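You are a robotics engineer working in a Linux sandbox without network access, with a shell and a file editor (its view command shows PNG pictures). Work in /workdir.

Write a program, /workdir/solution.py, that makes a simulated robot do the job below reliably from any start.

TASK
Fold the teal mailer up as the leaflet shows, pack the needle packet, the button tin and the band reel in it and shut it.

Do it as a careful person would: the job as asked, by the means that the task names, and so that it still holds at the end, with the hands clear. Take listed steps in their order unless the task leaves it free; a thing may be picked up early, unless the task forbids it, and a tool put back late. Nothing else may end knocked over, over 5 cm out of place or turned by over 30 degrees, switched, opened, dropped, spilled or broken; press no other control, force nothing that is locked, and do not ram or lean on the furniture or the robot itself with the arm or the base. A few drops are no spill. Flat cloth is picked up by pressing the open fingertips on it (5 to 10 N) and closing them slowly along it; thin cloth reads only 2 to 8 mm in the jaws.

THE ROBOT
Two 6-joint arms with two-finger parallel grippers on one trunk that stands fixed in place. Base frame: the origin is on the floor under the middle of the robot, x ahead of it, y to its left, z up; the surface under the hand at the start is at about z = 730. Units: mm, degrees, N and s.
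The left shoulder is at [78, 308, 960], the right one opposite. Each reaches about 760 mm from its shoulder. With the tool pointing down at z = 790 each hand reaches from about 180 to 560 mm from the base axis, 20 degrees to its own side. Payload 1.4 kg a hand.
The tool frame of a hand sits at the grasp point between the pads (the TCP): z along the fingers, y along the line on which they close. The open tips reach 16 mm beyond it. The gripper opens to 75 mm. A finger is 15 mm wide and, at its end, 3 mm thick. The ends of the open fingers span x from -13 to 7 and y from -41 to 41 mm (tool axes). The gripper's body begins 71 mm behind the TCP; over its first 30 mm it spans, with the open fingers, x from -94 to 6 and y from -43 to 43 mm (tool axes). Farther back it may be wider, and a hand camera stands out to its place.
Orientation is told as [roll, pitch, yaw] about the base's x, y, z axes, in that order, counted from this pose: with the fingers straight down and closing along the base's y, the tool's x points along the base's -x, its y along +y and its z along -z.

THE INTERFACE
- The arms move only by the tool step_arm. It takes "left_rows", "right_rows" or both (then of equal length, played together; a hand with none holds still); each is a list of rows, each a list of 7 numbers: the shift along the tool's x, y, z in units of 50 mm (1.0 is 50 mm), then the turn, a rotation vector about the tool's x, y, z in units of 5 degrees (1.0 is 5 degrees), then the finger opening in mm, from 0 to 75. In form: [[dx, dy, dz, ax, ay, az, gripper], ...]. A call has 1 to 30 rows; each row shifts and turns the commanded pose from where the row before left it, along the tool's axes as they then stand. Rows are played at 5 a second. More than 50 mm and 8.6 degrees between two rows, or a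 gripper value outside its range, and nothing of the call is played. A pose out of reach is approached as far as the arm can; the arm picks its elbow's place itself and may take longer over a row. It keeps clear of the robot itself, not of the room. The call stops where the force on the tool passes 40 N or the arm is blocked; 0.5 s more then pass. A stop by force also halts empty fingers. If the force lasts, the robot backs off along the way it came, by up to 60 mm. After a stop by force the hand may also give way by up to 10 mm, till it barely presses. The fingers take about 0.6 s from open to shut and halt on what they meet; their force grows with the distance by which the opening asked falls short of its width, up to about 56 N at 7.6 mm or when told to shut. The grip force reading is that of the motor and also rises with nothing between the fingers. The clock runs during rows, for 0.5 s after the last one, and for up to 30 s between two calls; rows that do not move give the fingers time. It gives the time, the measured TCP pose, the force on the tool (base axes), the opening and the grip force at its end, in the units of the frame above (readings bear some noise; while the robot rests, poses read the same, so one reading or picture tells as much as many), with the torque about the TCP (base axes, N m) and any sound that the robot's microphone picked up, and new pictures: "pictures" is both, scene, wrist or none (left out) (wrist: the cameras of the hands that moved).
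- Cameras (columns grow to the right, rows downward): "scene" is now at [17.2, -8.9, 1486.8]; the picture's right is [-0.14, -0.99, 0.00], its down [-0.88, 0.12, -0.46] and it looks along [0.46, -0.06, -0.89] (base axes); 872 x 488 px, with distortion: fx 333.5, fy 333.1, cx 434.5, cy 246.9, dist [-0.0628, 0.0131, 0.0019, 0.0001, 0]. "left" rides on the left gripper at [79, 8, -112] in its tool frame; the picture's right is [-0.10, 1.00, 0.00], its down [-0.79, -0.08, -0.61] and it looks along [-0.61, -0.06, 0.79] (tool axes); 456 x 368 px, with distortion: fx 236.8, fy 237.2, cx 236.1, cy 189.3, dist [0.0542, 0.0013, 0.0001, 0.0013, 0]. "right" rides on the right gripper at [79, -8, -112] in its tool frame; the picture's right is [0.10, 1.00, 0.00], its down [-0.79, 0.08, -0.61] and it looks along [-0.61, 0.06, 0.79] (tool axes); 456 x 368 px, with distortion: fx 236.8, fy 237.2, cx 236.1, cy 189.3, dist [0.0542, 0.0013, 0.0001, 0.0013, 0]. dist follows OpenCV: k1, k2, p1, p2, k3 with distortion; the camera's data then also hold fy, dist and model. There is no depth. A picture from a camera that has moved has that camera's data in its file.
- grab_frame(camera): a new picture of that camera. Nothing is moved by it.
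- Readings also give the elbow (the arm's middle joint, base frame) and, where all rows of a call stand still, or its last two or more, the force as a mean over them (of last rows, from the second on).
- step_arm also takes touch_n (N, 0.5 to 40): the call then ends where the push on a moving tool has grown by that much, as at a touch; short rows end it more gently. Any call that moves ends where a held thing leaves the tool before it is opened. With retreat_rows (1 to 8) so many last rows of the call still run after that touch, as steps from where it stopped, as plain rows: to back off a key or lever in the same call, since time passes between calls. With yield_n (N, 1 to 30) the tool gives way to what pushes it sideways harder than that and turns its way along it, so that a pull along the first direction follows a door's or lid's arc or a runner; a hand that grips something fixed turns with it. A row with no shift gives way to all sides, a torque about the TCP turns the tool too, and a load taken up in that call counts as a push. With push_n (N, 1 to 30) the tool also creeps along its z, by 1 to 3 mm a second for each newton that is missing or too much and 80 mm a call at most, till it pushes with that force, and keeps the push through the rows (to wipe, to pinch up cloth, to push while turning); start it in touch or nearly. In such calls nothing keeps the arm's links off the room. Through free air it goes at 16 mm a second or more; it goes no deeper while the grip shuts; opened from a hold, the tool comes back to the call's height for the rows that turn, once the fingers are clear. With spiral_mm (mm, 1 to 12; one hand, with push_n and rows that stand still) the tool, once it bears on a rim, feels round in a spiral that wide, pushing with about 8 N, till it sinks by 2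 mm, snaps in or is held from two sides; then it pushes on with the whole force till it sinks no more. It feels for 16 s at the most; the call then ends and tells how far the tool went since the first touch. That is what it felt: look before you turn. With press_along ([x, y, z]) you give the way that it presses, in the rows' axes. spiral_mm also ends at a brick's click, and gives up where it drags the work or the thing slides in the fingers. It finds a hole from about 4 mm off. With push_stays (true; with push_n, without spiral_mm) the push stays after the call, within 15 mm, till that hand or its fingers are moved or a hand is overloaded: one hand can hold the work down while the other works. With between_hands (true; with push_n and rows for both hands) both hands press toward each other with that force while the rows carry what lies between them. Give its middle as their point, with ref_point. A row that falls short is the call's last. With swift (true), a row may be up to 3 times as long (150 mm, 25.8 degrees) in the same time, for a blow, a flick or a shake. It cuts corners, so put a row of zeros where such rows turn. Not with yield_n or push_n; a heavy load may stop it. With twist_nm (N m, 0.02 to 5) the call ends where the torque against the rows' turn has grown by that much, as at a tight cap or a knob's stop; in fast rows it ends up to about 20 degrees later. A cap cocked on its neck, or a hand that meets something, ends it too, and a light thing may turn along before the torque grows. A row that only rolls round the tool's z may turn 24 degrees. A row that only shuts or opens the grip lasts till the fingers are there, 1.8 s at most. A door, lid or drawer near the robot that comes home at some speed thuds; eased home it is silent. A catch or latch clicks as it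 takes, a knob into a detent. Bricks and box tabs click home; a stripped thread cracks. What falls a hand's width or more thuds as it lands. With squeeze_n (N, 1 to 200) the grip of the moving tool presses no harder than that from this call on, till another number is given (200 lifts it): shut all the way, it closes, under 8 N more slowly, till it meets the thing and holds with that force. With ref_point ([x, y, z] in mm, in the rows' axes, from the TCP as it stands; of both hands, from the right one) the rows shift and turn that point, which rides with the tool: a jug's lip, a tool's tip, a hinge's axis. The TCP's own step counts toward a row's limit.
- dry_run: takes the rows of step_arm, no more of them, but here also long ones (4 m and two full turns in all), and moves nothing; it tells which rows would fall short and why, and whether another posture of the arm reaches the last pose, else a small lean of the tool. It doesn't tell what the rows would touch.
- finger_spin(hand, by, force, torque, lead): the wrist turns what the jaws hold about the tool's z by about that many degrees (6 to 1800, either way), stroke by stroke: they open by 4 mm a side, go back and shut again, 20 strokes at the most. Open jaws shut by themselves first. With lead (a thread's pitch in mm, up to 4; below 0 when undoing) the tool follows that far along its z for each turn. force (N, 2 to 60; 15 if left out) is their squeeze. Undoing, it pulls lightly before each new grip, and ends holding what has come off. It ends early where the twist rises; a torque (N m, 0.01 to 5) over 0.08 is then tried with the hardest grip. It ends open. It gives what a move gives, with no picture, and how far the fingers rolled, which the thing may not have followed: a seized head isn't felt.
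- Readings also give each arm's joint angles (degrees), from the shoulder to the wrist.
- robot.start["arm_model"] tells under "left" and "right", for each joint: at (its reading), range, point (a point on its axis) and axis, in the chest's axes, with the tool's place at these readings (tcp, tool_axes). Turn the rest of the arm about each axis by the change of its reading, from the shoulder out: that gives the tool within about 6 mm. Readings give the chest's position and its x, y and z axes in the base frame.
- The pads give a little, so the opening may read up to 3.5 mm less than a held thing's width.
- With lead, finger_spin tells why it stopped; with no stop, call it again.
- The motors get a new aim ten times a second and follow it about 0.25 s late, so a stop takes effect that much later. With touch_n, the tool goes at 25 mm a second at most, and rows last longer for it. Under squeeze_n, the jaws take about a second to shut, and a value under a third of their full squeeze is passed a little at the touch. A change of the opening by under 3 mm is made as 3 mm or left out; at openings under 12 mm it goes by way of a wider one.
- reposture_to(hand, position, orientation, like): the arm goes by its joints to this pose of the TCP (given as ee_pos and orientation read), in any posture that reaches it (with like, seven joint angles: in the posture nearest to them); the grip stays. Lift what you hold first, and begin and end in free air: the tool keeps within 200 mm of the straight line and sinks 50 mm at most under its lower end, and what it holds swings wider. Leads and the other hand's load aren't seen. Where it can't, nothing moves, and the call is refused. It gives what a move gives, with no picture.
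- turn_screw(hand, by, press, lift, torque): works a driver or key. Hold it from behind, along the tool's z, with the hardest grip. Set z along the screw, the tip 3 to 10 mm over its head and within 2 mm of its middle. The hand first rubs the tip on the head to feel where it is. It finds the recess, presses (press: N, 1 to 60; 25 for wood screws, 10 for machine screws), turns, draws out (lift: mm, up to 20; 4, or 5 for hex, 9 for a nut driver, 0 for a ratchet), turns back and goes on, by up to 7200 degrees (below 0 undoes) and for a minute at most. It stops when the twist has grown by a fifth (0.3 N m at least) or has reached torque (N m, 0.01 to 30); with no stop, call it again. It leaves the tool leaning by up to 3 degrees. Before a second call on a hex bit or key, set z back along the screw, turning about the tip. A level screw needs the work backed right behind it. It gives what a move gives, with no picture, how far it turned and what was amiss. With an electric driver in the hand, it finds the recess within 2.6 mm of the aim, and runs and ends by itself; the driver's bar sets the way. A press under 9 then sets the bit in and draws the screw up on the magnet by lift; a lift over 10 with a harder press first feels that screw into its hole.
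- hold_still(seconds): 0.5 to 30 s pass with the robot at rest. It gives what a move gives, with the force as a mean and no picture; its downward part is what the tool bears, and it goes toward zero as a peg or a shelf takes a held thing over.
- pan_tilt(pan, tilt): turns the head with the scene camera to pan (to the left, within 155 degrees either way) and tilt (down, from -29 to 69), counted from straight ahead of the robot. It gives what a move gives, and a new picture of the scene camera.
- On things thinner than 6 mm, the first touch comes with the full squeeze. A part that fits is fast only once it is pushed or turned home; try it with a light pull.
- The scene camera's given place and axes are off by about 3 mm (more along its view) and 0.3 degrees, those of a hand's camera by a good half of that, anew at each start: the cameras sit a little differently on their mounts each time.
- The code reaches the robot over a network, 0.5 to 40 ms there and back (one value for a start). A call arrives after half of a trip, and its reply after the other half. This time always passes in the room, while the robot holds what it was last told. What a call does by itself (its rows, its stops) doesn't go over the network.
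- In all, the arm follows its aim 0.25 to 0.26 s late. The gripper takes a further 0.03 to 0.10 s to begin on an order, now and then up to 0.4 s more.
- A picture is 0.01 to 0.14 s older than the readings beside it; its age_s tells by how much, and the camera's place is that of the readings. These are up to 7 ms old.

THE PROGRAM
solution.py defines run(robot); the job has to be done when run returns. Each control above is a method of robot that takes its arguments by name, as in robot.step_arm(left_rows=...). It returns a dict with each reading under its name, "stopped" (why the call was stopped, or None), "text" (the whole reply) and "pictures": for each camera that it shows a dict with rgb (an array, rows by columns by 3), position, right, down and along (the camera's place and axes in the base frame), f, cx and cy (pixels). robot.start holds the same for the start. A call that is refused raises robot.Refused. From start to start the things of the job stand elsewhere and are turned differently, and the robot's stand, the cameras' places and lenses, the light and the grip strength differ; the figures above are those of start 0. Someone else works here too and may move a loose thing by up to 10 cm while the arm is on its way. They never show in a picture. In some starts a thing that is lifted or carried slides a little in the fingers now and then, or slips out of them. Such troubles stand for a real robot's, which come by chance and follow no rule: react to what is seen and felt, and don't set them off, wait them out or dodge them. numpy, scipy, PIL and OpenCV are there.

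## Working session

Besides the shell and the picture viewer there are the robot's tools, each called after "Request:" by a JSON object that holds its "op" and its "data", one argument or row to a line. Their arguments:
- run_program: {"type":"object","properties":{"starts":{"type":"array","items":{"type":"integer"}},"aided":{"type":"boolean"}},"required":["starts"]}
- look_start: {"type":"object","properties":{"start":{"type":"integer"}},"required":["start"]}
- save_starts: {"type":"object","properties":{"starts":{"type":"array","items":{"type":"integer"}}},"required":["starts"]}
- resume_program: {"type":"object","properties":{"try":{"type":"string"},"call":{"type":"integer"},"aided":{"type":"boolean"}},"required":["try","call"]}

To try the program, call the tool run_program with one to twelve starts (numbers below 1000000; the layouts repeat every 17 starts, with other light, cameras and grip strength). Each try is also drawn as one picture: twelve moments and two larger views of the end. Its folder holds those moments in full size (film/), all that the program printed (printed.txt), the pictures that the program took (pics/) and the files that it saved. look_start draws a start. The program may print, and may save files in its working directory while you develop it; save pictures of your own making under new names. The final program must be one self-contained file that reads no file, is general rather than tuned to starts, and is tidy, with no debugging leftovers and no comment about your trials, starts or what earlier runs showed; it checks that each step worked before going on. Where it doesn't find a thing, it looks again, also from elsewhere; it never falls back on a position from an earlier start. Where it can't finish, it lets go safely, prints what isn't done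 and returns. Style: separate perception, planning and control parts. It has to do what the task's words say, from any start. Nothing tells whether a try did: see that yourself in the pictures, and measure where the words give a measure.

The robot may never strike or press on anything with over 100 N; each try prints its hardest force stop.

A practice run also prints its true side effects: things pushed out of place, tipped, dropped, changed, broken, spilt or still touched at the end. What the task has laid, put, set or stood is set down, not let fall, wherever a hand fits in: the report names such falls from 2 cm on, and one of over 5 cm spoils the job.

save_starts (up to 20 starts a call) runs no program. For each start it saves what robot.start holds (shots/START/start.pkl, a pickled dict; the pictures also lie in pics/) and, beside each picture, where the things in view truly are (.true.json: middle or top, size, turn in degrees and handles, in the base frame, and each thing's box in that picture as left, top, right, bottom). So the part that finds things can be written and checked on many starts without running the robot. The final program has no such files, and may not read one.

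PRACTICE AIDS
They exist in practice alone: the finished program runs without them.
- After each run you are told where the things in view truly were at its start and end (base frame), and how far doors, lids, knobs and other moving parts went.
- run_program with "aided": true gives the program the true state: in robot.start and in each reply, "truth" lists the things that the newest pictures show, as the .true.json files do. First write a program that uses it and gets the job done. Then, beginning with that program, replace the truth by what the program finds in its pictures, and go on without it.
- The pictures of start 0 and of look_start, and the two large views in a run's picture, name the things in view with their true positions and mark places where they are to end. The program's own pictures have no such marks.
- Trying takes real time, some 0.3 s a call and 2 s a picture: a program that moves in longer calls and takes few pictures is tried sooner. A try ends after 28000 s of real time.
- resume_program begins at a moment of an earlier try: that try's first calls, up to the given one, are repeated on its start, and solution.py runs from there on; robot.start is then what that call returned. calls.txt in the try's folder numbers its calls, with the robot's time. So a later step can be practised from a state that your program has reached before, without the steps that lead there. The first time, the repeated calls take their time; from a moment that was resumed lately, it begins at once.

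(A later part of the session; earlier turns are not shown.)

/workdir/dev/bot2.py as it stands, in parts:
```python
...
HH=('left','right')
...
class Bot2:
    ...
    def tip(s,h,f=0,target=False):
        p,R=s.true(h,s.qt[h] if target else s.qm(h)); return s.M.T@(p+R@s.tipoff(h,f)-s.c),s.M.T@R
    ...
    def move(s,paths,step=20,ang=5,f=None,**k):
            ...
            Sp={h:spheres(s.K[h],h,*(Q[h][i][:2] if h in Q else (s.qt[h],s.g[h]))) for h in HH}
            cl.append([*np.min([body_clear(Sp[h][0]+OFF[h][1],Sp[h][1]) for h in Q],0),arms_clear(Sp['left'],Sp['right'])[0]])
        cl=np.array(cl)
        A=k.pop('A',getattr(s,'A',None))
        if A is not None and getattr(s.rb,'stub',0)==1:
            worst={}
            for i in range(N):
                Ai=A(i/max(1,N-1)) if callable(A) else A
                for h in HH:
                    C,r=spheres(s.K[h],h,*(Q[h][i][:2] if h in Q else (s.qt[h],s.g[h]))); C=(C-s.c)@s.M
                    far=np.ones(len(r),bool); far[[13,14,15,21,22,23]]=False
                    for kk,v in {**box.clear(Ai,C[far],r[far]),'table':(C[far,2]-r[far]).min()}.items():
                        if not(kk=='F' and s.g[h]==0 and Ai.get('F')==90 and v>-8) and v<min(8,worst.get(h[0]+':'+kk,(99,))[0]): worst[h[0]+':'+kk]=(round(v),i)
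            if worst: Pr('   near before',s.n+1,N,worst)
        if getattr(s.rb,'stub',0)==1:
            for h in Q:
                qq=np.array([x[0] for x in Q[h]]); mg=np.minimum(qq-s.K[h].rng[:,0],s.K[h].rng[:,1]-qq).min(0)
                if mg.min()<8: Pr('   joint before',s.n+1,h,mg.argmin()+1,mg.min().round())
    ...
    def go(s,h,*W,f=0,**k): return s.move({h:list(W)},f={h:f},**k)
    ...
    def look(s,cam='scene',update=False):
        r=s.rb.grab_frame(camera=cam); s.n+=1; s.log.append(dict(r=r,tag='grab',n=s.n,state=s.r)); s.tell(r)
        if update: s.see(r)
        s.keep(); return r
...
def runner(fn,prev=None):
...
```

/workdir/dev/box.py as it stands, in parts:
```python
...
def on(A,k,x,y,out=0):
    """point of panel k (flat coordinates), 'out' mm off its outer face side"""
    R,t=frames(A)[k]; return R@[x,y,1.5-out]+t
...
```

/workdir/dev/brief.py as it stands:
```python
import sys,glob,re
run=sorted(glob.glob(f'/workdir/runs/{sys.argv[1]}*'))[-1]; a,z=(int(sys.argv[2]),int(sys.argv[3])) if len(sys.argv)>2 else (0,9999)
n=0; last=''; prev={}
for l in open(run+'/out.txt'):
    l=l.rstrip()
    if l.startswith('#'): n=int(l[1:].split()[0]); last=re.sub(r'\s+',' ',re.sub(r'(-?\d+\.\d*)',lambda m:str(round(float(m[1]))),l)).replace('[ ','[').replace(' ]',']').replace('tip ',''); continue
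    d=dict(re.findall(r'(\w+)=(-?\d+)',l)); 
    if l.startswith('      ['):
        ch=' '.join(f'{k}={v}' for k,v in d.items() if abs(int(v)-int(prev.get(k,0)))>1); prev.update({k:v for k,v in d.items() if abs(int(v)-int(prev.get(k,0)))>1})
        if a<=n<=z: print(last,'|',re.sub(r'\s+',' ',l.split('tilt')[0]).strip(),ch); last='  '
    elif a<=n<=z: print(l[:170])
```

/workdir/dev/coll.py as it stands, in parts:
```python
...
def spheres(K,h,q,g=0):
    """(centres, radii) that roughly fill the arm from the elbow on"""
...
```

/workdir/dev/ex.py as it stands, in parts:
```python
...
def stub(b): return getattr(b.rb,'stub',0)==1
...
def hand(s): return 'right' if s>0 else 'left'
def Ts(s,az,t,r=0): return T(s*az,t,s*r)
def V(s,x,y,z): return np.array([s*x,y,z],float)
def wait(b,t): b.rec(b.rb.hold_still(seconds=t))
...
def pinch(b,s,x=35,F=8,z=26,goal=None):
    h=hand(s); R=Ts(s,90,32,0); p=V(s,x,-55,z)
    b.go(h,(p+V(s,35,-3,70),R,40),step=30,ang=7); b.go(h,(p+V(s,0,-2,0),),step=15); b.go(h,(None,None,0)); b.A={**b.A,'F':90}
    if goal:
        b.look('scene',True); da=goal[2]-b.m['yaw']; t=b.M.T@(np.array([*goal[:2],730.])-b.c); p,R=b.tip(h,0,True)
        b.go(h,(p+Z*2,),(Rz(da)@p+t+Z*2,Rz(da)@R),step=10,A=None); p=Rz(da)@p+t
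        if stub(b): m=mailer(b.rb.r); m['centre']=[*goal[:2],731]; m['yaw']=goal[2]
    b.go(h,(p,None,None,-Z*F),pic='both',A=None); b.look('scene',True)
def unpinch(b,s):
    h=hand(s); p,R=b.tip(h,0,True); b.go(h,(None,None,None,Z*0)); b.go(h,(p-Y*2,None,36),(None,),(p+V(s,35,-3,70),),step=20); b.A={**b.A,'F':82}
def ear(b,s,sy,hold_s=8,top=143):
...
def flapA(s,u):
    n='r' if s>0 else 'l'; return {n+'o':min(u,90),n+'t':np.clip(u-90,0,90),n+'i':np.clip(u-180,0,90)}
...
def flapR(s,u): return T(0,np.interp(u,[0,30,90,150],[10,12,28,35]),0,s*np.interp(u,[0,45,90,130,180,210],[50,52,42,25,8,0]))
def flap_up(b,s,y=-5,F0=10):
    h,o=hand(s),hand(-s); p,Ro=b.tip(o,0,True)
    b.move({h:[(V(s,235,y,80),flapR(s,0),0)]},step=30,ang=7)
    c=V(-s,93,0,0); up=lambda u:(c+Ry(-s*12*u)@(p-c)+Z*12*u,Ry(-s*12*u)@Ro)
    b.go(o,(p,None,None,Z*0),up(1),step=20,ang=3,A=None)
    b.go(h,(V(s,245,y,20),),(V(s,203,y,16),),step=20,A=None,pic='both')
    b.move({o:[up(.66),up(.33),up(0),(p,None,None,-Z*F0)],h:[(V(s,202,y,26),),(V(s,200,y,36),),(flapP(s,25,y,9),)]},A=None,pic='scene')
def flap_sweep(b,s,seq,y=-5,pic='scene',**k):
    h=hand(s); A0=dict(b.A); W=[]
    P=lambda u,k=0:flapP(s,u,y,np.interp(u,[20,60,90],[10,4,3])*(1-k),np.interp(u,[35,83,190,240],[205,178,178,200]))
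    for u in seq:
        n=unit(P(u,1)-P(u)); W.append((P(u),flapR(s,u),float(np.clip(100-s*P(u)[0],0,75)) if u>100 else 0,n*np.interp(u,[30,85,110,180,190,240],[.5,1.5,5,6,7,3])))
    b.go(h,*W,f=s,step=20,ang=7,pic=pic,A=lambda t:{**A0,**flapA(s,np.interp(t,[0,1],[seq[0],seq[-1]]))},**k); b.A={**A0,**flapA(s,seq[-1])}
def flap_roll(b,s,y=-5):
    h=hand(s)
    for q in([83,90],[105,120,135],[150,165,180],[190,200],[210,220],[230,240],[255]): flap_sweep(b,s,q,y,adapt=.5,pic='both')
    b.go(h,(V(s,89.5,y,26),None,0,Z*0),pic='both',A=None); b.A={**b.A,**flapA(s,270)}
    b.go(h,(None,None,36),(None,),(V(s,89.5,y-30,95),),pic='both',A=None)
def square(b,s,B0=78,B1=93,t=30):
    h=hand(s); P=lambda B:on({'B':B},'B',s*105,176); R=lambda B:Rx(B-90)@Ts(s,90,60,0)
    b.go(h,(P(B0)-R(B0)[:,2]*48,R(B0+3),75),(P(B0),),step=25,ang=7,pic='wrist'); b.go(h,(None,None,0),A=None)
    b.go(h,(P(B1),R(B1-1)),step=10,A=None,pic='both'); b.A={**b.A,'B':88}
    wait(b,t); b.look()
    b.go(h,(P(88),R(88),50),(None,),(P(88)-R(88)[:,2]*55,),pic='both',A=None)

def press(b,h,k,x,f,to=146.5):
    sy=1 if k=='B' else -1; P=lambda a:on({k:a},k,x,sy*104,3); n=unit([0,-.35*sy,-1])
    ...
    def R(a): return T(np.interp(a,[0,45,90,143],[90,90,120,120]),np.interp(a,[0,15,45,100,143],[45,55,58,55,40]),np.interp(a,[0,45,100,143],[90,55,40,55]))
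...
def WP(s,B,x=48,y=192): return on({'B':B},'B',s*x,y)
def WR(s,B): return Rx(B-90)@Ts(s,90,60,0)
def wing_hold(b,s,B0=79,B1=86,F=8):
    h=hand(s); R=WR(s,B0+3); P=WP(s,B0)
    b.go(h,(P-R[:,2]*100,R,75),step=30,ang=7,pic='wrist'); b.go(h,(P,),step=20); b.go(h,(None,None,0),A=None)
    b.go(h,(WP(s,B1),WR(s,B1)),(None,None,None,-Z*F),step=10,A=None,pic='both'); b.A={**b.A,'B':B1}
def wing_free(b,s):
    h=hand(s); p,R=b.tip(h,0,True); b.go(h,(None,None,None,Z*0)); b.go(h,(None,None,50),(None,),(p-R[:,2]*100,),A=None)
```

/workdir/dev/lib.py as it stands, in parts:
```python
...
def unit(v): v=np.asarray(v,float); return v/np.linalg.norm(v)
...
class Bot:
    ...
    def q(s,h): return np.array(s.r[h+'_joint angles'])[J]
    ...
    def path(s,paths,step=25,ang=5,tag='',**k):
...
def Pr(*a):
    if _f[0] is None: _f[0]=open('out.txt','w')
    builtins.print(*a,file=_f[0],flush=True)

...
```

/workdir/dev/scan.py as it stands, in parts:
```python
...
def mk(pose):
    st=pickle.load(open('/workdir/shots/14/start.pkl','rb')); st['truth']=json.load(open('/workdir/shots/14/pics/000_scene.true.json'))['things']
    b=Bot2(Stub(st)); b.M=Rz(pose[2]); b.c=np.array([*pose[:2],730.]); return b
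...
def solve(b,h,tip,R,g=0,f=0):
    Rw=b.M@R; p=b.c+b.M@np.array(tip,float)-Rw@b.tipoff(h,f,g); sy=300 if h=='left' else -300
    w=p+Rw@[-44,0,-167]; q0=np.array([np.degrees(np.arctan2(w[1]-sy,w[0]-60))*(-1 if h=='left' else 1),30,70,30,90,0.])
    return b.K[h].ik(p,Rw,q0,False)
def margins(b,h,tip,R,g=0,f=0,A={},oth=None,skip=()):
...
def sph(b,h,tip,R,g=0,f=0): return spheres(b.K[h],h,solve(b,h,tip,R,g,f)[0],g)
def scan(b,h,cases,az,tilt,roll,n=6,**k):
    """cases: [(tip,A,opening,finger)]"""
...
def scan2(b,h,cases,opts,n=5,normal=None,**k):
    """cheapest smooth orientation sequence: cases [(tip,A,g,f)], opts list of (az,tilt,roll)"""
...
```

```bash
cd /workdir; python3 - <<'E'
s=open('/workdir/dev/ex.py').read()
a=s.index("def flap_roll"); z=s.index("def square")
s=s[:a]+'''def flap_roll(b,s,y=-5):
    h=hand(s)
    for q in([83,90],[105,120,135],[150,165,180],[190,200],[210,220],[230,240]): flap_sweep(b,s,q,y,adapt=.5,pic='scene')
    b.A={**b.A,**flapA(s,270)}; still=[(None,)]*4
    b.go(h,(V(s,85,y,36),flapR(s,270),22,Z*0),A=None)
    b.go(h,(V(s,89.5,y,36),None,0,Z*0),*still,pic='scene',A=None)
    for i in range(4):
        b.go(h,(None,None,16),(V(s,89.5,y,38),),(None,),A=None); r=b.go(h,(None,None,9),*still,pic='scene',A=None); c='heard' in r
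        r=b.go(h,(V(s,89.5,y,22),None,None,-Z*8),(None,),step=4,pic='scene',A=None); c=c or 'heard' in r
        b.go(h,(b.tip(h)[0]*Z+V(s,89.5,y,0),None,None,Z*0),A=None)
        if c or stub(b): break
    b.go(h,(None,None,36),(None,),(V(s,89.5,y-30,95),),pic='both',A=None)
'''+s[z:]
open('/workdir/dev/ex.py','w').write(s)
E
cat > solution.py <<'E'
import sys; sys.path.insert(0,'/workdir/dev')
from ex import *
def main(b):
    b.A={'B':88,'F':88,'lfe':90,'rfe':88,'lbe':90,**flapA(-1,270)}
    b.look('scene',True)
    b.go('left',(V(-1,170,-10,150),Ts(-1,45,45,0),75),step=30,ang=7)
    wing_free(b,1); b.look('scene',True)
    wing_hold(b,-1,85,86)
    b.go('right',(V(1,200,40,130),Ts(1,100,50,60),0),step=30,ang=7)
    ear(b,1,1)
    b.go('right',(V(1,210,20,100),Ts(1,50,40,30),0),step=30,ang=7)
    b.go('left',(WP(-1,90),WR(-1,90)),A=None); b.A['B']=90
    flap_up(b,1)
    flap_sweep(b,1,[45,55,65,75]); flap_roll(b,1)
    wing_free(b,-1); b.look('scene',True)
run=runner(main,('052_start14',213))
E
python3 dev/stub.py 052:213 | grep -v "l:lw': (-1, [0-9]*)}$"
```

```text
   near before 215 8 {'r:Lid': (-2, 7), 'r:Tk': (-4, 7), 'r:rw': (-3, 7)}
   near before 216 1 {'r:Lid': (-2, 0), 'r:Tk': (-4, 0), 'r:rw': (-3, 0)}
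   near before 223 8 {'l:Lid': (-3, 7), 'l:Tk': (-3, 0), 'l:lw': (-2, 7)}
   near before 224 9 {'l:Lid': (-3, 8), 'l:Tk': (-3, 0), 'l:lw': (-2, 8)}
   joint before 224 right 4 8.0
   near before 225 5 {'l:Lid': (-3, 4), 'l:Tk': (-3, 0), 'l:lw': (-2, 4)}
   near before 226 3 {'l:Lid': (-3, 2), 'l:Tk': (-3, 0), 'l:lw': (-2, 2)}
   near before 227 2 {'l:Lid': (-3, 1), 'l:Tk': (-3, 0), 'l:lw': (-2, 1)}
   near before 228 2 {'l:Lid': (-3, 1), 'l:Tk': (-3, 0), 'l:lw': (-2, 1)}
   near before 229 2 {'l:Lid': (-3, 1), 'l:Tk': (-3, 0), 'l:lw': (-2, 1)}
   near before 230 2 {'l:Lid': (-3, 1), 'l:Tk': (-3, 0), 'l:lw': (-2, 1)}
   near before 231 2 {'l:Lid': (-3, 1), 'l:Tk': (-3, 0), 'l:lw': (-2, 1)}
   near before 232 2 {'l:Lid': (-3, 1), 'l:Tk': (-3, 0), 'l:lw': (-2, 1)}
   near before 235 6 {'l:Lid': (-3, 5), 'l:Tk': (-3, 0), 'l:lw': (-2, 5)}
   near before 236 11 {'l:Lid': (-3, 10), 'l:Tk': (-3, 0), 'l:lw': (-2, 10)}
   near before 238 5 {'l:Lid': (-3, 4), 'l:Tk': (-3, 4), 'l:lw': (-3, 0)}
   near before 242 6 {'l:Lid': (-3, 5), 'l:Tk': (-3, 5), 'l:lw': (-3, 0)}
   near before 243 2 {'l:Lid': (-3, 1), 'l:Tk': (-3, 1), 'l:lw': (-3, 0)}
   near before 244 4 {'l:Lid': (-3, 3), 'l:Tk': (-3, 3), 'l:lw': (-3, 0)}
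   near before 245 4 {'l:Lid': (-3, 3), 'l:Tk': (-3, 3), 'l:lw': (-3, 0)}
   near before 246 3 {'l:Lid': (-3, 2), 'l:Tk': (-3, 2), 'l:lw': (-3, 0)}
   near before 247 2 {'l:Lid': (-3, 1), 'l:Tk': (-3, 1), 'l:lw': (-3, 0)}
   near before 248 2 {'l:Lid': (-3, 1), 'l:Tk': (-3, 1), 'l:lw': (-3, 0)}
   near before 256 7 {'l:Lid': (-3, 6), 'l:Tk': (-3, 6), 'l:lw': (-3, 0)}
last #257 l tip [-138.2   55.4  185.8] err [-3.6  1.4 -3.7] F [ 1.1  0.6 -0.6] o 50.0
```

```bash
cd /workdir; python3 - <<'E'
s=open('/workdir/dev/bot2.py').read()
s=s.replace("""                for h in HH:
                    C,r=spheres(s.K[h],h,*(Q""","""                for h in [h for h in HH if h in Q or s.g[h]>0]:
                    C,r=spheres(s.K[h],h,*(Q""")
open('/workdir/dev/bot2.py','w').write(s)
s=open('/workdir/dev/ex.py').read()
s=s.replace("R[:,2]*100","R[:,2]*115")
open('/workdir/dev/ex.py','w').write(s)
E
python3 dev/stub.py 052:213
```

```text
   near before 216 1 {'r:Lid': (-2, 0), 'r:Tk': (-4, 0), 'r:rw': (-3, 0)}
   joint before 224 right 4 8.0
   near before 256 7 {'l:Lid': (-3, 6), 'l:Tk': (-3, 6), 'l:lw': (-3, 0)}
last #257 l tip [-151.2   54.7  185.9] err [ -3.6   0.7 -11.1] F [ 1.1  0.6 -0.5] o 50.0
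```

Request:
{"op": "resume_program", "data": {
  "try": "052_start14",
  "call": 213,
  "aided": true
}}

```text
start 14: the program ran to its end; ended at 500 s after 57 calls; force stops 2, the hardest at 40 N; side effects: none; picture: runs/053_start14/film.png
truly, at the start (base frame, mm): teal mailer middle [373.0, -12.0, 731.0], turned -94.0 degrees; needle packet middle [395.0, -305.0, 738.0], turned -67.0 degrees; teal mailer inside top [377.0, -13.0, 733.0], turned -94.0 degrees; button tin middle [302.0, 300.0, 738.0], turned -44.0 degrees; band reel middle [483.0, -226.0, 738.0], turned -127.0 degrees; teal mailer left front ear middle [298.0, 108.0, 731.0], turned to -0.0 degrees (shut 90.0, open 0.0); teal mailer left outer wall middle [382.0, 112.0, 731.0], turned to -0.0 degrees (shut 90.0, open 0.0); teal mailer front wall middle [288.0, -6.0, 731.0], turned to 0.0 degrees (shut 90.0, open 0.0); teal mailer left wall top middle [385.0, 147.0, 731.0], turned to 0.0 degrees (shut 90.0, open 0.0); teal mailer left inner wall middle [388.0, 181.0, 731.0], turned to 0.0 degrees (shut 90.0, open 0.0); teal mailer left back ear middle [465.0, 95.0, 731.0], turned to 0.0 degrees (shut 90.0, open 0.0); teal mailer back wall middle [458.0, -19.0, 731.0], turned to -0.0 degrees (shut 90.0, open 0.0); teal mailer right front ear middle [280.0, -119.0, 731.0], turned to -0.0 degrees (shut 90.0, open 0.0); teal mailer right outer wall middle [363.0, -137.0, 731.0], turned to -0.0 degrees (shut 90.0, open 0.0); teal mailer left lid wing middle [550.0, 79.0, 731.0], turned to 0.0 degrees (shut 90.0, open 0.0); teal mailer lid middle [542.0, -26.0, 731.0], turned to -0.0 degrees (shut 90.0, open 0.0)
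truly, at the end (base frame, mm): teal mailer middle [401.0, -2.0, 731.0], turned -91.0 degrees; needle packet middle [403.0, -317.0, 738.0], turned -67.0 degrees; teal mailer inside top [405.0, -2.0, 733.0], turned -91.0 degrees; button tin middle [302.0, 300.0, 738.0], turned -44.0 degrees; band reel middle [544.0, -326.0, 738.0], turned -123.0 degrees; teal mailer right inner wall middle [399.0, -102.0, 794.0], turned to 63.1 degrees (shut 90.0, open 0.0); teal mailer right front ear middle [368.0, -92.0, 762.0], turned to 87.3 degrees (shut 90.0, open 0.0); teal mailer right wall top middle [399.0, -133.0, 784.0], turned to 53.5 degrees (shut 90.0, open 0.0); teal mailer right outer wall middle [399.0, -115.0, 756.0], turned to 51.8 degrees (shut 90.0, open 0.0); teal mailer right lid wing middle [455.0, -107.0, 847.0], turned to 0.0 degrees (shut 90.0, open 0.0); teal mailer left lid wing middle [458.0, 103.0, 847.0], turned to -1.2 degrees (shut 90.0, open 0.0); teal mailer right back ear middle [430.0, -94.0, 762.0], turned to 85.7 degrees (shut 90.0, open 0.0); teal mailer front wall middle [346.0, -1.0, 763.0], turned to 88.3 degrees (shut 90.0, open 0.0); teal mailer lid middle [456.0, -2.0, 847.0], turned to 0.8 degrees (shut 90.0, open 0.0); teal mailer back wall middle [455.0, -2.0, 763.0], turned to 89.0 degrees (shut 90.0, open 0.0); teal mailer tuck flap middle [456.0, -2.0, 927.0], turned to 0.9 degrees (shut 90.0, open 0.0)
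truly, parts that move: teal mailer left front ear turns from 90 (shut) to 0 (open) degrees: -0 at the start, -0 to 90.2 on the way, 89.5 at the end; teal mailer left outer wall turns from 90 (shut) to 0 (open) degrees: -0 at the start, -0 to 90.4 on the way, 89.6 at the end; teal mailer front wall turns from 90 (shut) to 0 (open) degrees: 0 at the start, 0 to 88.3 on the way, 88.3 at the end; teal mailer left wall top turns from 90 (shut) to 0 (open) degrees: 0 at the start, 0 to 81.7 on the way, 81.7 at the end; teal mailer left inner wall turns from 90 (shut) to 0 (open) degrees: 0 at the start, 0 to 109.6 on the way, 97.6 at the end; teal mailer left back ear turns from 90 (shut) to 0 (open) degrees: 0 at the start, 0 to 0 on the way, 0 at the end; teal mailer back wall turns from 90 (shut) to 0 (open) degrees: -0 at the start, -0 to 89.3 on the way, 89 at the end; teal mailer right front ear turns from 90 (shut) to 0 (open) degrees: -0 at the start, -0 to 90.1 on the way, 87.3 at the end
```

```bash
cd /workdir; python3 dev/brief.py 053 | cut -c1-200
```

```text
 | [-1. -3. 2.] 0.0 B=89 F=88 lfe=90 li=98 lo=90 lt=82
#217 r [150 57 193] err [-1 0 -3] F [1 0 2] o 50 | [0. 0. 1.] 0.0 rfe=87
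#219 l [-148 66 194] err [-1 -2 -3] F [0 0 1] o 75 | [0. 0. 1.] 0.0 
#222 l [-49 64 134] err [-1 0 -5] F [0 0 -8] o 2 | [-0. -1. 3.] -1.0 
#226 r [126 47 32] err [-1 -1 -2] F [1 -1 2] o 0 | [-0. -1. 3.] -1.0 rbe=21
#227 r [122 36 35] err [0 0 0] F [-1 -1 0] o 0 | [-0. -1. 3.] -1.0 rbe=38
#228 r [113 26 36] err [0 0 0] F [-2 0 -1] o 0 | [-0. -1. 3.] -1.0 rbe=58
#229 r [102 21 34] err [1 0 1] F [-3 0 -1] o 0 | [-0. -1. 3.] -1.0 rbe=77
#230 r [86 18 32] err [-2 -1 0] F [-2 1 0] o 0 | [-0. -1. 3.] -1.0 rbe=100
#231 r [76 23 30] err [0 1 0] F [-2 1 -1] o 0 | [-0. -1. 3.] -1.0 rbe=117
#232 r [65 30 26] err [2 1 0] F [-2 2 -1] o 0 | [-0. -1. 3.] -1.0 rbe=141
#234 r [107 24 27] err [-1 1 1] F [1 0 1] o 0 | [-0. -1. 3.] -1.0 rbe=84
#235 r [188 12 68] err [1 -1 -1] F [0 1 1] o 0 | [-0. -1. 3.] -1.0 
#240 r [203 -5 16] err [0 0 0] F [-1 0 0] o 0 | [-4. -4. 26.] -1.0 
#241 r [200 -6 39] err [1 -1 -2] F [-1 0 -1] o 0 | [-0. -3. 2.] 0.0 ri=8 ro=18 rt=8
#242 r [118 -4 91] err [-2 1 4] F [-2 0 -2] o 0 | [-0. -3. 2.] 0.0 rbe=88 ri=6 ro=71
#243 r [93 -6 88] err [-3 -1 1] F [-3 1 -2] o 0 | [-0. -3. 2.] 0.0 rfe=89 ri=4 ro=88 rt=5
#244 r [77 -8 83] err [-3 -3 1] F [-3 1 -5] o 20 | [-0. -3. 1.] -1.0 rbe=90 ri=11 ro=90 rt=35
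#245 r [74 -8 64] err [3 -3 -3] F [0 2 -8] o 27 | [-0. -3. 1.] -1.0 ro=85 rt=94
#246 r [76 -7 61] err [9 -2 1] F [0 3 -11] o 34 | [-0. -3. 1.] 0.0 ri=30 rt=89
#247 r [69 -3 43] err [6 2 -6] F [2 0 -4] o 38 | [-0. -3. 1.] 0.0 ri=48 ro=89 rt=98
#248 r [68 -2 36] err [3 3 2] F [1 2 -6] o 35 | [-0. -3. 1.] 0.0 ri=53
#250 r [84 -3 38] err [-5 2 2] F [1 -1 3] o 14 | [-0. -3. 2.] -1.0 ri=90 rt=78
#252 r [85 -3 39] err [-5 2 1] F [2 -2 4] o 13 | [-0. -3. 1.] 0.0 ri=94 rt=75
#253 r [86 -4 37] err [-4 1 15] F [-2 7 -21] o 13 | [-0. -3. 1.] 0.0 
#256 r [86 -3 40] err [-4 2 2] F [1 -1 3] o 12 | [-0. -3. 1.] -1.0 ri=101 rt=71
#257 r [87 -4 38] err [-2 1 16] F [-2 8 -22] o 12 | [-0. -3. 1.] -1.0 
#260 r [87 -3 40] err [-3 2 2] F [1 -1 3] o 11 | [-0. -3. 2.] 0.0 ri=104
#261 r [87 -3 35] err [-2 2 13] F [-2 7 -21] o 11 | [-0. -3. 1.] 0.0 
#264 r [88 -2 41] err [-2 3 3] F [0 -2 3] o 9 | [-0. -3. 2.] 0.0 ri=109 rt=69
   STOP stopped in row 2 (right hand): the held thing left the tool; the commanded pose is now the measured one
   NOTE stopped in row 2 (right hand) the held thing left the tool; the commanded pose is now the measured one
#265 r [88 -1 41] err [0 0 0] F [0 0 0] o 8 | [ 1. -2. 2.] 0.0 ri=111
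#267 r [90 -36 95] err [0 0 0] F [1 -1 3] o 36 | [ 2. -4. 2.] -1.0 rbe=86 rfe=87 ri=63 ro=52 rt=54
#269 l [-150 54 190] err [-2 -1 -4] F [0 0 2] o 50 | [ 2. -4. 1.] -1.0 
```

```bash
cd /workdir; python3 - <<'E'
s=open('/workdir/dev/ex.py').read()
a=s.index("    b.A={**b.A,**flapA(s,270)}; still"); z=s.index("def square")
s=s[:a]+'''    latch(b,s,y)
def latch(b,s,y=-5):
    h=hand(s); b.A={**b.A,**flapA(s,270)}; still=[(None,)]*3
    W=lambda o,z,F=0:(V(s,94.5-o/2,y,z),flapR(s,270),o,-Z*F)
    b.go(h,W(36,16,3),W(36,15),step=8,A=None,pic='scene')
    for i in range(4):
        r=b.go(h,*([W(o,15+(36-o)*.8) for o in range(33,11,-3)] if i==0 else [W(15,20),W(15,30)]),W(9,38),*still,pic='scene',A=None); c='heard' in r; Pr(r[h+'_grasp_force'])
        r=b.go(h,W(9,22,8),(None,),step=4,pic='scene',A=None); c=c or 'heard' in r; Pr(r[h+'_grasp_force'])
        b.go(h,W(9,b.tip(h)[0][2]),A=None)
        if c or stub(b): break
    b.go(h,(None,None,36),(None,),(V(s,89.5,y-30,95),),pic='both',A=None)
'''+s[z:]
open('/workdir/dev/ex.py','w').write(s)
E
cat > solution.py <<'E'
import sys; sys.path.insert(0,'/workdir/dev')
from ex import *
def main(b):
    b.A={'B':88,'F':88,'lfe':90,'rfe':88,'lbe':90,'rbe':90,**flapA(-1,270)}
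    latch(b,1)
    wing_free(b,-1); b.look('scene',True)
run=runner(main,('053_start14',248))
E
python3 dev/stub.py 053:248
```

```text
0.6
0.6
   near before 254 7 {'l:Lid': (-5, 6), 'l:Tk': (-5, 6), 'l:lw': (-4, 0)}
last #255 l tip [-142.7   66.2  231.8] err [ 4.9 12.2 34.8] F [  7.2   4.  -14.5] o 50.0
```

Request:
{"op": "resume_program", "data": {
  "try": "053_start14",
  "call": 248,
  "aided": true
}}

```text
start 14: the program ran to its end; ended at 487 s after 11 calls; force stops 0; side effects: none; picture: runs/054_start14/film.png
truly, at the start (base frame, mm): teal mailer middle [373.0, -12.0, 731.0], turned -94.0 degrees; needle packet middle [395.0, -305.0, 738.0], turned -67.0 degrees; teal mailer inside top [377.0, -13.0, 733.0], turned -94.0 degrees; button tin middle [302.0, 300.0, 738.0], turned -44.0 degrees; band reel middle [483.0, -226.0, 738.0], turned -127.0 degrees; teal mailer left front ear middle [298.0, 108.0, 731.0], turned to -0.0 degrees (shut 90.0, open 0.0); teal mailer left outer wall middle [382.0, 112.0, 731.0], turned to -0.0 degrees (shut 90.0, open 0.0); teal mailer front wall middle [288.0, -6.0, 731.0], turned to 0.0 degrees (shut 90.0, open 0.0); teal mailer left wall top middle [385.0, 147.0, 731.0], turned to 0.0 degrees (shut 90.0, open 0.0); teal mailer left inner wall middle [388.0, 181.0, 731.0], turned to 0.0 degrees (shut 90.0, open 0.0); teal mailer left back ear middle [465.0, 95.0, 731.0], turned to 0.0 degrees (shut 90.0, open 0.0); teal mailer back wall middle [458.0, -19.0, 731.0], turned to -0.0 degrees (shut 90.0, open 0.0); teal mailer right front ear middle [280.0, -119.0, 731.0], turned to -0.0 degrees (shut 90.0, open 0.0); teal mailer right outer wall middle [363.0, -137.0, 731.0], turned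 to -0.0 degrees (shut 90.0, open 0.0); teal mailer left lid wing middle [550.0, 79.0, 731.0], turned to 0.0 degrees (shut 90.0, open 0.0); teal mailer lid middle [542.0, -26.0, 731.0], turned to -0.0 degrees (shut 90.0, open 0.0)
truly, at the end (base frame, mm): teal mailer middle [392.0, -2.0, 731.0], turned -91.0 degrees; needle packet middle [403.0, -317.0, 738.0], turned -67.0 degrees; teal mailer inside top [396.0, -2.0, 733.0], turned -91.0 degrees; button tin middle [302.0, 300.0, 738.0], turned -44.0 degrees; band reel middle [544.0, -326.0, 738.0], turned -123.0 degrees; teal mailer right wall top middle [391.0, -93.0, 795.0], turned to 80.8 degrees (shut 90.0, open 0.0); teal mailer right front ear middle [360.0, -92.0, 762.0], turned to 89.5 degrees (shut 90.0, open 0.0); teal mailer right inner wall middle [391.0, -89.0, 765.0], turned to 98.4 degrees (shut 90.0, open 0.0); teal mailer right outer wall middle [391.0, -96.0, 763.0], turned to 89.6 degrees (shut 90.0, open 0.0); teal mailer right lid wing middle [447.0, -108.0, 847.0], turned to 0.0 degrees (shut 90.0, open 0.0); teal mailer right back ear middle [422.0, -93.0, 762.0], turned to 89.5 degrees (shut 90.0, open 0.0); teal mailer left lid wing middle [450.0, 102.0, 847.0], turned to -1.2 degrees (shut 90.0, open 0.0); teal mailer front wall middle [338.0, -2.0, 763.0], turned to 89.2 degrees (shut 90.0, open 0.0); teal mailer lid middle [448.0, -3.0, 847.0], turned to 0.3 degrees (shut 90.0, open 0.0); teal mailer back wall middle [447.0, -3.0, 763.0], turned to 88.9 degrees (shut 90.0, open 0.0); teal mailer tuck flap middle [449.0, -3.0, 927.0], turned to 0.9 degrees (shut 90.0, open 0.0)
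truly, parts that move: teal mailer left front ear turns from 90 (shut) to 0 (open) degrees: -0 at the start, -0 to 89.5 on the way, 89.5 at the end; teal mailer left outer wall turns from 90 (shut) to 0 (open) degrees: -0 at the start, -0 to 89.6 on the way, 89.6 at the end; teal mailer front wall turns from 90 (shut) to 0 (open) degrees: 0 at the start, 0 to 89.2 on the way, 89.2 at the end; teal mailer left wall top turns from 90 (shut) to 0 (open) degrees: 0 at the start, 0 to 81.7 on the way, 81.7 at the end; teal mailer left inner wall turns from 90 (shut) to 0 (open) degrees: 0 at the start, 0 to 97.6 on the way, 97.6 at the end; teal mailer left back ear turns from 90 (shut) to 0 (open) degrees: 0 at the start, 0 to 0 on the way, 0 at the end; teal mailer back wall turns from 90 (shut) to 0 (open) degrees: -0 at the start, -0 to 89.6 on the way, 88.9 at the end; teal mailer right front ear turns from 90 (shut) to 0 (open) degrees: -0 at the start, -0 to 90.1 on the way, 89.5 at the end
```

```bash
cd /workdir; python3 dev/brief.py 054 | cut -c1-200
```

```text
#249 r [75 -3 15] err [-1 2 0] F [0 0 0] o 35 | [-0. -3. 1.] 0.0 B=89 F=88 li=98 lo=90 lt=82 rbe=89 rfe=89 ri=56
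#250 r [89 -11 30] err [-1 -6 -8] F [1 -2 6] o 10 | [ 1. -14. 11.] -1.0 Lid=10 ro=90
6.5
#251 r [91 -15 16] err [1 -10 -6] F [0 2 -9] o 10 | [ 2. -14. 1.] 0.0 Lid=-2 ri=109
5.5
#253 r [90 -11 30] err [0 -6 -8] F [1 -2 6] o 9 | [ 2. -18. 8.] -1.0 Lid=6
6.2
   NOTE heard click, click
#254 r [92 -15 17] err [2 -10 -5] F [0 2 -11] o 9 | [ 2. -18. 1.] 0.0 Lid=-2 ri=100 rt=81
6.6
#256 r [91 -34 96] err [2 1 0] F [0 -2 5] o 36 | [ 2. -18. 4.] 0.0 ri=98
#258 l [-149 55 194] err [-1 1 -3] F [0 0 0] o 50 | [ 2. -13. 1.] -1.0 
```

```bash
cd /workdir/dev; cat > /tmp/s1.py <<'E'
import sys; sys.path.insert(0,'/workdir/dev')
from scan import *
b=mk((400,0,-90))
A0={'B':90,'F':90,'lfe':90,'rfe':90,'lbe':90,'rbe':90,**flapA(1,270),**flapA(-1,270)}
hold=(on(A0,'Lid',-64,172),Ts(-1,90,70,0))
print(margins(b,'left',*hold,0,0,A0,skip=('Lid','lw')))
oth=sph(b,'left',*hold)
print('tuck')
scan(b,'right',[(on({**A0,'Tk':t},'Tk',45,263,4),{**A0,'Tk':t},0,0) for t in(0,45,90,115)],[90,100,110,120],[55,65,75],[-30,0,30,60],oth=oth,skip=('Tk',))
print('wing')
cs=[(on({**A0,'Tk':63,'rw':w},'rw',124,172,5),{**A0,'Tk':63,'rw':w},0,0) for w in(-10,45,90,125,155)]
opts=list(itertools.product([30,45,60,75,90,105,120],[55,70,85],[-90,-45,0,45,90,135]))
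scan2(b,'right',cs,opts,n=4,oth=oth)
E
time python3 /tmp/s1.py
```

```text
{'j1': np.float64(239.15731749087348), 'j2': np.float64(124.83703370856811), 'j3': np.float64(100.56143347643838), 'j4': np.float64(118.95868285302555), 'j5': np.float64(31.383313577318656), 'j6': np.float64(87.89324419995594), 'ext': np.float64(82.95904434904108), 'plat': np.float64(241.5541458648795), 'sh': np.float64(307.8748258390685), 'pole': np.float64(292.572829109993), 'table': np.float64(108.06426318849162), 'base': np.float64(188.5484142121965), 'F': np.float64(173.20390367130454), 'B': np.float64(95.58684302116718), 'Tk': np.float64(16.31421944316771), 'rfe': np.float64(314.1695530125158), 'rbe': np.float64(295.5221892131442), 'rw': np.float64(250.305422228978), 'ro': np.float64(298.27165025605484), 'rt': np.float64(288.41969089985093), 'ri': np.float64(288.4196908998509), 'lfe': np.float64(143.40147818624905), 'lbe': np.float64(99.22603600821064), 'lo': np.float64(94.44881805524764), 'lt': np.float64(94.43030495443992), 'li': np.float64(96.22904917505628)}
tuck
(90, 55, -30) 43 Lid@3; (90, 65, -30) 40 Lid@3; (90, 55, 0) 39 Lid@3; (90, 55, 30) 37 Lid@3; (90, 65, 0) 36 Lid@3; (90, 65, 30) 35 Lid@3
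wing
0 [((30, 70, -45), 30, 'rw'), ((30, 70, -45), 26, 'rw'), ((30, 70, -45), 27, 'j3'), ((30, 70, -45), 35, 'j3'), ((30, 70, -45), 27, 'Tk')]
0 [((45, 70, 90), 27, 'rw'), ((45, 70, 90), 27, 'rw'), ((45, 70, 90), 28, 'j4'), ((45, 70, 90), 29, 'j4'), ((45, 70, 90), 32, 'Lid')]
0 [((45, 70, -45), 27, 'rw'), ((45, 70, -45), 26, 'j3'), ((45, 70, -45), 26, 'j3'), ((45, 70, -45), 32, 'j3'), ((45, 70, -45), 25, 'Tk')]
2 [((45, 70, 90), 27, 'rw'), ((45, 70, 90), 27, 'rw'), ((45, 55, 90), 31, 'rw'), ((45, 55, 90), 39, 'rw'), ((45, 55, 90), 23, 'rw')]
real	0m2.531s
user	0m2.620s
sys	0m0.044s
```

```bash
cd /workdir/dev; cat > /tmp/s1.py <<'E'
import sys; sys.path.insert(0,'/workdir/dev')
from scan import *
b=mk((400,0,-90))
A0={'B':90,'F':90,'lfe':90,'rfe':90,'lbe':90,'rbe':90,**flapA(1,270),**flapA(-1,270),'Tk':63}
hold=(on(A0,'Lid',-64,172),Ts(-1,90,70,0)); oth=sph(b,'left',*hold)
ws=(-10,45,90,125,155)
cs=[(on({**A0,'rw':w},'rw',124,172,5),{**A0,'rw':w},0,0) for w in ws]
nr=[unit(on({**A0,'rw':w},'rw',124,172,5)-on({**A0,'rw':w},'rw',124,172,0)) for w in ws]
opts=list(itertools.product([45,60,75,90,105],[45,60,75],[0,45,90,120]))
scan2(b,'right',cs,opts,n=4,oth=oth,normal=nr)
print('with F pinch'); oth=sph(b,'left',V(-1,35,-55,26),Ts(-1,90,32,0)); scan2(b,'right',cs,opts,n=3,oth=oth,normal=nr)
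print('backstop')
A1={**A0,'rw':92,'lw':92}
scan(b,'right',[([x,60,z],{**A1,'Lid':L},0,0) for L in(0,60) for x,z in[(0,35)]],[90,100,110,120,135],[45,60,75],[0,45,90,120],n=10)
print('close')
oth=sph(b,'right',[0,60,35],T(110,60,90))
seq=[(0,63),(15,80),(35,95),(55,110),(70,105)]
cs=[(on({**A1,'Lid':L,'Tk':t},'Tk',-25,258,3),{**A1,'Lid':L,'Tk':t},0,0) for L,t in seq]
nr=[unit(on({**A1,'Lid':L,'Tk':t},'Tk',0,258,3)-on({**A1,'Lid':L,'Tk':t},'Tk',0,258,0)) for L,t in seq]
print(np.array([c[0] for c in cs]))
opts=list(itertools.product([0,-30,-45,-60,-75,-90],[20,35,50,65],[-90,-45,0,45,90]))
scan2(b,'left',cs,opts,n=8,oth=oth,normal=nr)
E
time python3 /tmp/s1.py
```

```text
17 [((105, 45, 120), 18, 'rw'), ((90, 45, 120), 30, 'rw'), ((75, 45, 120), 34, 'rw'), ((75, 45, 120), 28, 'rw'), ((60, 60, 120), 22, 'rw')]
17 [((105, 45, 120), 18, 'rw'), ((105, 45, 120), 33, 'rw'), ((75, 45, 90), 32, 'rw'), ((60, 45, 90), 29, 'rw'), ((45, 60, 90), 27, 'rw')]
23 [((105, 45, 120), 18, 'rw'), ((90, 45, 120), 30, 'rw'), ((90, 45, 120), 33, 'rw'), ((75, 60, 120), 38, 'rw'), ((60, 75, 120), 20, 'j6')]
24 [((105, 45, 120), 18, 'rw'), ((90, 45, 90), 26, 'rw'), ((45, 45, 45), 23, 'rw'), ((45, 60, 45), 30, 'Tk'), ((45, 75, 45), 25, 'Tk')]
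with F pinch
17 [((105, 45, 120), 18, 'rw'), ((90, 45, 120), 30, 'rw'), ((75, 45, 120), 34, 'rw'), ((75, 45, 120), 28, 'rw'), ((60, 60, 120), 22, 'rw')]
17 [((105, 45, 120), 18, 'rw'), ((105, 45, 120), 33, 'rw'), ((75, 45, 90), 32, 'rw'), ((60, 45, 90), 29, 'rw'), ((45, 60, 90), 27, 'rw')]
23 [((105, 45, 120), 18, 'rw'), ((90, 45, 120), 30, 'rw'), ((90, 45, 120), 33, 'rw'), ((75, 60, 120), 38, 'rw'), ((60, 75, 120), 20, 'j6')]
backstop
(110, 45, 90) 12 B@1; (110, 60, 120) 12 ext@0; (110, 60, 90) 11 ext@0; (100, 75, 90) 9 B@0; (100, 60, 90) 8 B@0; (100, 45, 90) 2 rw@0; (100, 60, 120) 0 ro@0; (110, 60, 45) 0 Lid@0; (90, 45, 90) -4 Lid@0; (90, 60, 90) -4 B@1
close
[[-25.   22.8 188.2]
 [-25.   -9.7 165.2]
 [-25.  -35.8 128.9]
 [-25.  -43.9  90. ]
 [-25.  -50.4  64.1]]
0 [((0, 35, 90), 26, 'Tk'), ((0, 35, 90), 41, 'Tk'), ((0, 35, 90), 52, 'Tk'), ((0, 35, 90), 32, 'Tk'), ((0, 35, 90), 23, 'Tk')]
1 [((0, 50, 45), 22, 'Tk'), ((0, 50, 45), 35, 'Tk'), ((0, 50, 45), 51, 'Tk'), ((0, 50, 45), 33, 'Lid'), ((0, 50, 45), 24, 'Lid')]
1 [((0, 50, 90), 22, 'Tk'), ((0, 50, 90), 34, 'Tk'), ((0, 50, 90), 51, 'Tk'), ((0, 50, 90), 43, 'Tk'), ((0, 50, 90), 36, 'Tk')]
2 [((-30, 35, 45), 27, 'Tk'), ((-30, 35, 45), 43, 'Tk'), ((-30, 35, 45), 48, 'Tk'), ((-30, 35, 45), 27, 'Tk'), ((-30, 50, 45), 29, 'Tk')]
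2 [((-30, 35, 90), 25, 'Tk'), ((-30, 35, 90), 40, 'Tk'), ((-30, 35, 90), 51, 'Tk'), ((-30, 35, 90), 30, 'Tk'), ((-30, 50, 90), 32, 'Tk')]
2 [((-45, 35, 90), 23, 'Tk'), ((-45, 35, 90), 39, 'Tk'), ((-45, 35, 90), 47, 'Tk'), ((-45, 35, 90), 27, 'Tk'), ((-45, 50, 90), 26, 'Tk')]
2 [((0, 50, -45), 22, 'Tk'), ((0, 50, -45), 35, 'Tk'), ((0, 50, -45), 49, 'j6'), ((0, 50, -45), 29, 'plat'), ((0, 50, -45), 22, 'plat')]
2 [((-30, 35, 90), 25, 'Tk'), ((-30, 35, 90), 40, 'Tk'), ((-30, 35, 90), 51, 'Tk'), ((-30, 35, 90), 30, 'Tk'), ((-30, 35, 90), 21, 'Tk')]
real	0m2.851s
user	0m3.023s
sys	0m0.032s
```

```bash
cd /workdir; cat >> dev/ex.py <<'E'

BOX={'B':89,'F':89,'lfe':90,'rfe':90,'lbe':90,'rbe':90,**flapA(1,270),**flapA(-1,270)}
def lid_hold(b,s,F=8):
    h=hand(s); R=Ts(s,90,70,0); P=on(b.A,'Lid',s*64,172)
    b.go(h,(P-R[:,2]*100,R,60),step=30,ang=7); b.go(h,(P,),step=20); b.go(h,(None,None,0),A=None)
    b.go(h,(None,None,None,-Z*F),A=None,pic='scene')
def tuck(b,s,top=100):
    h=hand(s); A0=dict(b.A); R=Ts(s,100,65,0); P=lambda t,o=4,x=45:on({**A0,'Tk':t},'Tk',s*x,263,o)
    b.go(h,(P(-20,8,150)+Z*20,R,0),(P(-20,8),),step=30,ang=7)
    def sweep(seq,F=2.5,**k): b.go(h,*[(P(a),R,0,(P(a,0)-P(a,1))*F) for a in seq],step=20,ang=6,pic='scene',A=lambda u:{**A0,'Tk':np.interp(u,[0,1],[seq[0],seq[-1]])},**k)
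    sweep([0,15,30])
    for q in([45,60],[75,85],[top]): sweep(q,adapt=.6)
    sweep([80,60,40],0); b.A={**A0,'Tk':55}; b.go(h,(P(40,8,150),),pic='scene')
def wing(b,s,top=152,hold_s=8):
    h=hand(s); e=('r' if s>0 else 'l')+'w'; A0=dict(b.A)
    O=np.array([(108,45,120),(90,45,120),(75,45,120),(72,48,120),(60,60,120)]); R=lambda a:Ts(s,*[np.interp(a,[-10,45,90,125,155],O[:,i]) for i in range(3)])
    P=lambda a,o=5:on({**A0,e:a},e,s*122,172,o)
    b.go(h,(P(-20)+V(s,45,0,10),R(-20),0),step=30,ang=7); b.go(h,(P(-20),),step=20)
    def sweep(seq,F=2,**k): b.go(h,*[(P(a),R(a),0,(P(a,0)-P(a,1))*F) for a in seq],step=20,ang=6,pic='scene',A=lambda u:{**A0,e:np.interp(u,[0,1],[seq[0],seq[-1]])},**k)
    sweep([0,10,20])
    for q in([35,50],[65,80],[95,110],[125,138],[top]): sweep(q,adapt=.6)
    wait(b,hold_s); b.look(); sweep([130,110,90,70],0); b.A={**A0,e:90}
    b.go(h,(P(70)+V(s,60,0,10),),step=20,pic='scene')
def backstop(b,s,x=25):
    h=hand(s); R=Ts(s,110,55,95)
    b.go(h,(V(s,160,75,90),R,0),(V(s,110,75,50),),(V(s,x,72,38),),step=30,ang=7); b.go(h,(V(s,x,62,38),),pic='scene')
def shut(b,s,x=-20):
    h=hand(s); A0=dict(b.A); R=Ts(s,15,42,90)
    P=lambda L,t,o=4:on({**A0,'Lid':L,'Tk':t},'Tk',s*x,259,o)
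    def F(L,t):
        Jm=np.array([P(L+1,t,0)-P(L,t,0),P(L,t+1,0)-P(L,t,0)])[:,1:]*180/np.pi
        return np.r_[0,np.linalg.solve(Jm,[150*min(1,L/14),145*np.clip((t-55)/45,0,1)])]
    b.go(h,(V(s,120,-70,190),R,0),(P(0,50,25),),step=30,ang=7)
    for q in([(0,55),(3,70),(8,82)],[(20,92),(30,99)],[(40,106),(48,111)],[(55,113)],[(60,112)],[(65,109)]):
        b.go(h,*[(P(L,t),R,0,F(L,t)) for L,t in q],step=15,pic='both',adapt=.6*(q[0][0]>0),A={**A0,'Lid':q[-1][0],'Tk':q[-1][1]} if len(q)==1 else None)
E
cat > solution.py <<'E'
import sys; sys.path.insert(0,'/workdir/dev')
from ex import *
def main(b):
    b.A=dict(BOX); b.look('scene',True)
    lid_hold(b,-1); b.look('scene',True)
    b.go('right',(V(1,170,0,170),Ts(1,60,50,0),0),step=30,ang=7)
    tuck(b,1); wing(b,1)
    b.go('right',(V(1,150,-50,110),Ts(1,85,35,40),40),step=30,ang=7)
    wing_free(b,-1); b.look('scene',True)
    pinch(b,1); wing(b,-1); unpinch(b,1); b.A['F']=89; b.look('scene',True)
    backstop(b,1)
    b.go('left',(V(-1,170,-40,160),Ts(-1,45,45,90),0),step=30,ang=7)
    shut(b,-1)
run=runner(main,('054_start14',259))
E
python3 dev/stub.py 054:258; tail -3 runs/054_start14/calls.txt
```

```text
 File "/workdir/dev/bot2.py", line 105, in go
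    def go(s,h,*W,f=0,**k): return s.move({h:list(W)},f={h:f},**k)
  File "/workdir/dev/bot2.py", line 52, in move
    q=s.inv(h,pi,Ri,q); Q[h].append((q,gi,F0+(F1-F0)*i/n,Ri@s.tipoff(h,ff,gi)))
  File "/workdir/dev/bot2.py", line 27, in inv
    if e>1 or (q<K.rng[:,0]+2).any() or (q>K.rng[:,1]-2).any(): raise ValueError(f'unreachable {h} {p} {q} {e}')
ValueError: unreachable right [ 470.9 -167.7  961.6] [  -0.1   43.7   61.5   93.1   24.9 -108.5] 8.016963789689897e-05

last #266 r tip [173.3   1.2 163.4] err [ 3.3  1.2 -6.6] F [-1.5  1.2 -1.8] o 0.0

257 484.4 s step_arm
258 486.7 s step_arm
259 486.7 s grab_frame
```

```bash
cd /workdir; python3 - <<'E'
s=open('/workdir/dev/ex.py').read()
s=s.replace("R=Ts(s,100,65,0); P=lambda t,o=4,x=45","R=Ts(s,95,76,0); P=lambda t,o=4,x=45").replace("b.go(h,(P(-20,8,150)+Z*20,R,0),(P(-20,8),),step=30,ang=7)","b.go(h,(P(-20,8,160)-Z*10,R,0),(P(-20,8),),step=30,ang=7)")
open('/workdir/dev/ex.py','w').write(s)
E
python3 dev/stub.py 054:258
```

```text
 File "/workdir/dev/bot2.py", line 105, in go
    def go(s,h,*W,f=0,**k): return s.move({h:list(W)},f={h:f},**k)
  File "/workdir/dev/bot2.py", line 52, in move
    q=s.inv(h,pi,Ri,q); Q[h].append((q,gi,F0+(F1-F0)*i/n,Ri@s.tipoff(h,ff,gi)))
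  File "/workdir/dev/bot2.py", line 27, in inv
    if e>1 or (q<K.rng[:,0]+2).any() or (q>K.rng[:,1]-2).any(): raise ValueError(f'unreachable {h} {p} {q} {e}')
ValueError: unreachable right [ 469.5 -178.8  928.7] [  -4.3   46.8   70.9   91.1   14.5 -118.1] 0.0007226452201532813

last #266 r tip [173.3   1.2 163.4] err [ 3.3  1.2 -6.6] F [-1.5  1.2 -1.8] o 0.0
```

```bash
cd /workdir/dev; cat > /tmp/s1.py <<'E'
import sys; sys.path.insert(0,'/workdir/dev')
from scan import *
for cx in(392,410):
  b=mk((cx,0,-90))
  A0=dict(BOX)
  hold=(on(A0,'Lid',-64,172),Ts(-1,90,70,0)); oth=sph(b,'left',*hold)
  scan(b,'right',[([105,50,205],A0,0,0),([105,72,205],A0,0,0)]+[(on({**A0,'Tk':t},'Tk',50,260,4),{**A0,'Tk':t},0,0) for t in(-15,45,90,105)],[70,80,90,100,110,120],[55,65,75,85],[-30,0,30,60,90],oth=oth,skip=('Tk',),n=12)
E
time python3 /tmp/s1.py
```

```text
(70, 55, -30) 61 Lid@5; (70, 55, 0) 58 Lid@5; (70, 55, 30) 57 Lid@5; (70, 65, -30) 54 j3@5; (70, 65, 0) 54 j5@0; (70, 65, 30) 51 j5@1; (80, 55, 0) 50 Lid@5; (80, 55, -30) 49 j6@1; (80, 55, 30) 49 Lid@5; (70, 75, -30) 43 j3@5; (80, 65, -30) 43 j5@0; (90, 55, 0) 43 Lid@5
(70, 55, -30) 61 Lid@5; (70, 55, 0) 58 Lid@5; (70, 55, 30) 57 Lid@5; (70, 65, -30) 55 j5@0; (70, 65, 0) 53 j5@1; (70, 65, 30) 51 j5@1; (80, 55, 0) 50 Lid@5; (80, 55, 30) 49 Lid@5; (80, 55, -30) 48 j6@1; (70, 75, -30) 44 j5@0; (80, 65, -30) 43 j5@0; (90, 55, 0) 43 Lid@5
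real	0m2.730s
user	0m2.908s
sys	0m0.024s
```

```bash
cd /workdir; python3 - <<'E'
s=open('/workdir/dev/ex.py').read()
s=s.replace("R=Ts(s,95,76,0); P=lambda t,o=4,x=45:on({**A0,'Tk':t},'Tk',s*x,263,o)","R=Ts(s,90,55,15); P=lambda t,o=5,x=55:on({**A0,'Tk':t},'Tk',s*x,261,o)").replace("b.go(h,(P(-20,8,160)-Z*10,R,0),(P(-20,8),),step=30,ang=7)","b.go(h,(P(10,8,155)-Z*15,R,0),(P(-20,8,125),),(P(-20,8),),step=30,ang=7)")
open('/workdir/dev/ex.py','w').write(s)
E
python3 dev/stub.py 054:258
```

```text
   joint before 274 right 4 4.0
   joint before 275 right 4 7.0
   near before 287 6 {'l:Lid': (1, 5), 'l:Tk': (6, 0), 'l:lw': (-5, 0)}
   near before 291 6 {'r:Tk': (-4, 5)}
   near before 292 1 {'r:F': (-3, 0), 'r:Tk': (-4, 0)}
^^^^^^^^^^^^^^
  File "/workdir/dev/bot2.py", line 105, in go
    def go(s,h,*W,f=0,**k): return s.move({h:list(W)},f={h:f},**k)
  File "/workdir/dev/bot2.py", line 52, in move
    q=s.inv(h,pi,Ri,q); Q[h].append((q,gi,F0+(F1-F0)*i/n,Ri@s.tipoff(h,ff,gi)))
  File "/workdir/dev/bot2.py", line 27, in inv
    if e>1 or (q<K.rng[:,0]+2).any() or (q>K.rng[:,1]-2).any(): raise ValueError(f'unreachable {h} {p} {q} {e}')
ValueError: unreachable left [471.4 171.  872.2] [ 2.  65.  43.5 86.8 45.1  0.9] 0.0037535721952238624

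last #293 r tip [ 63.7 -75.7  -2.5] err [ 28.7 -20.7 -28.5] F [0.  0.1 0.5] o 0.0
```

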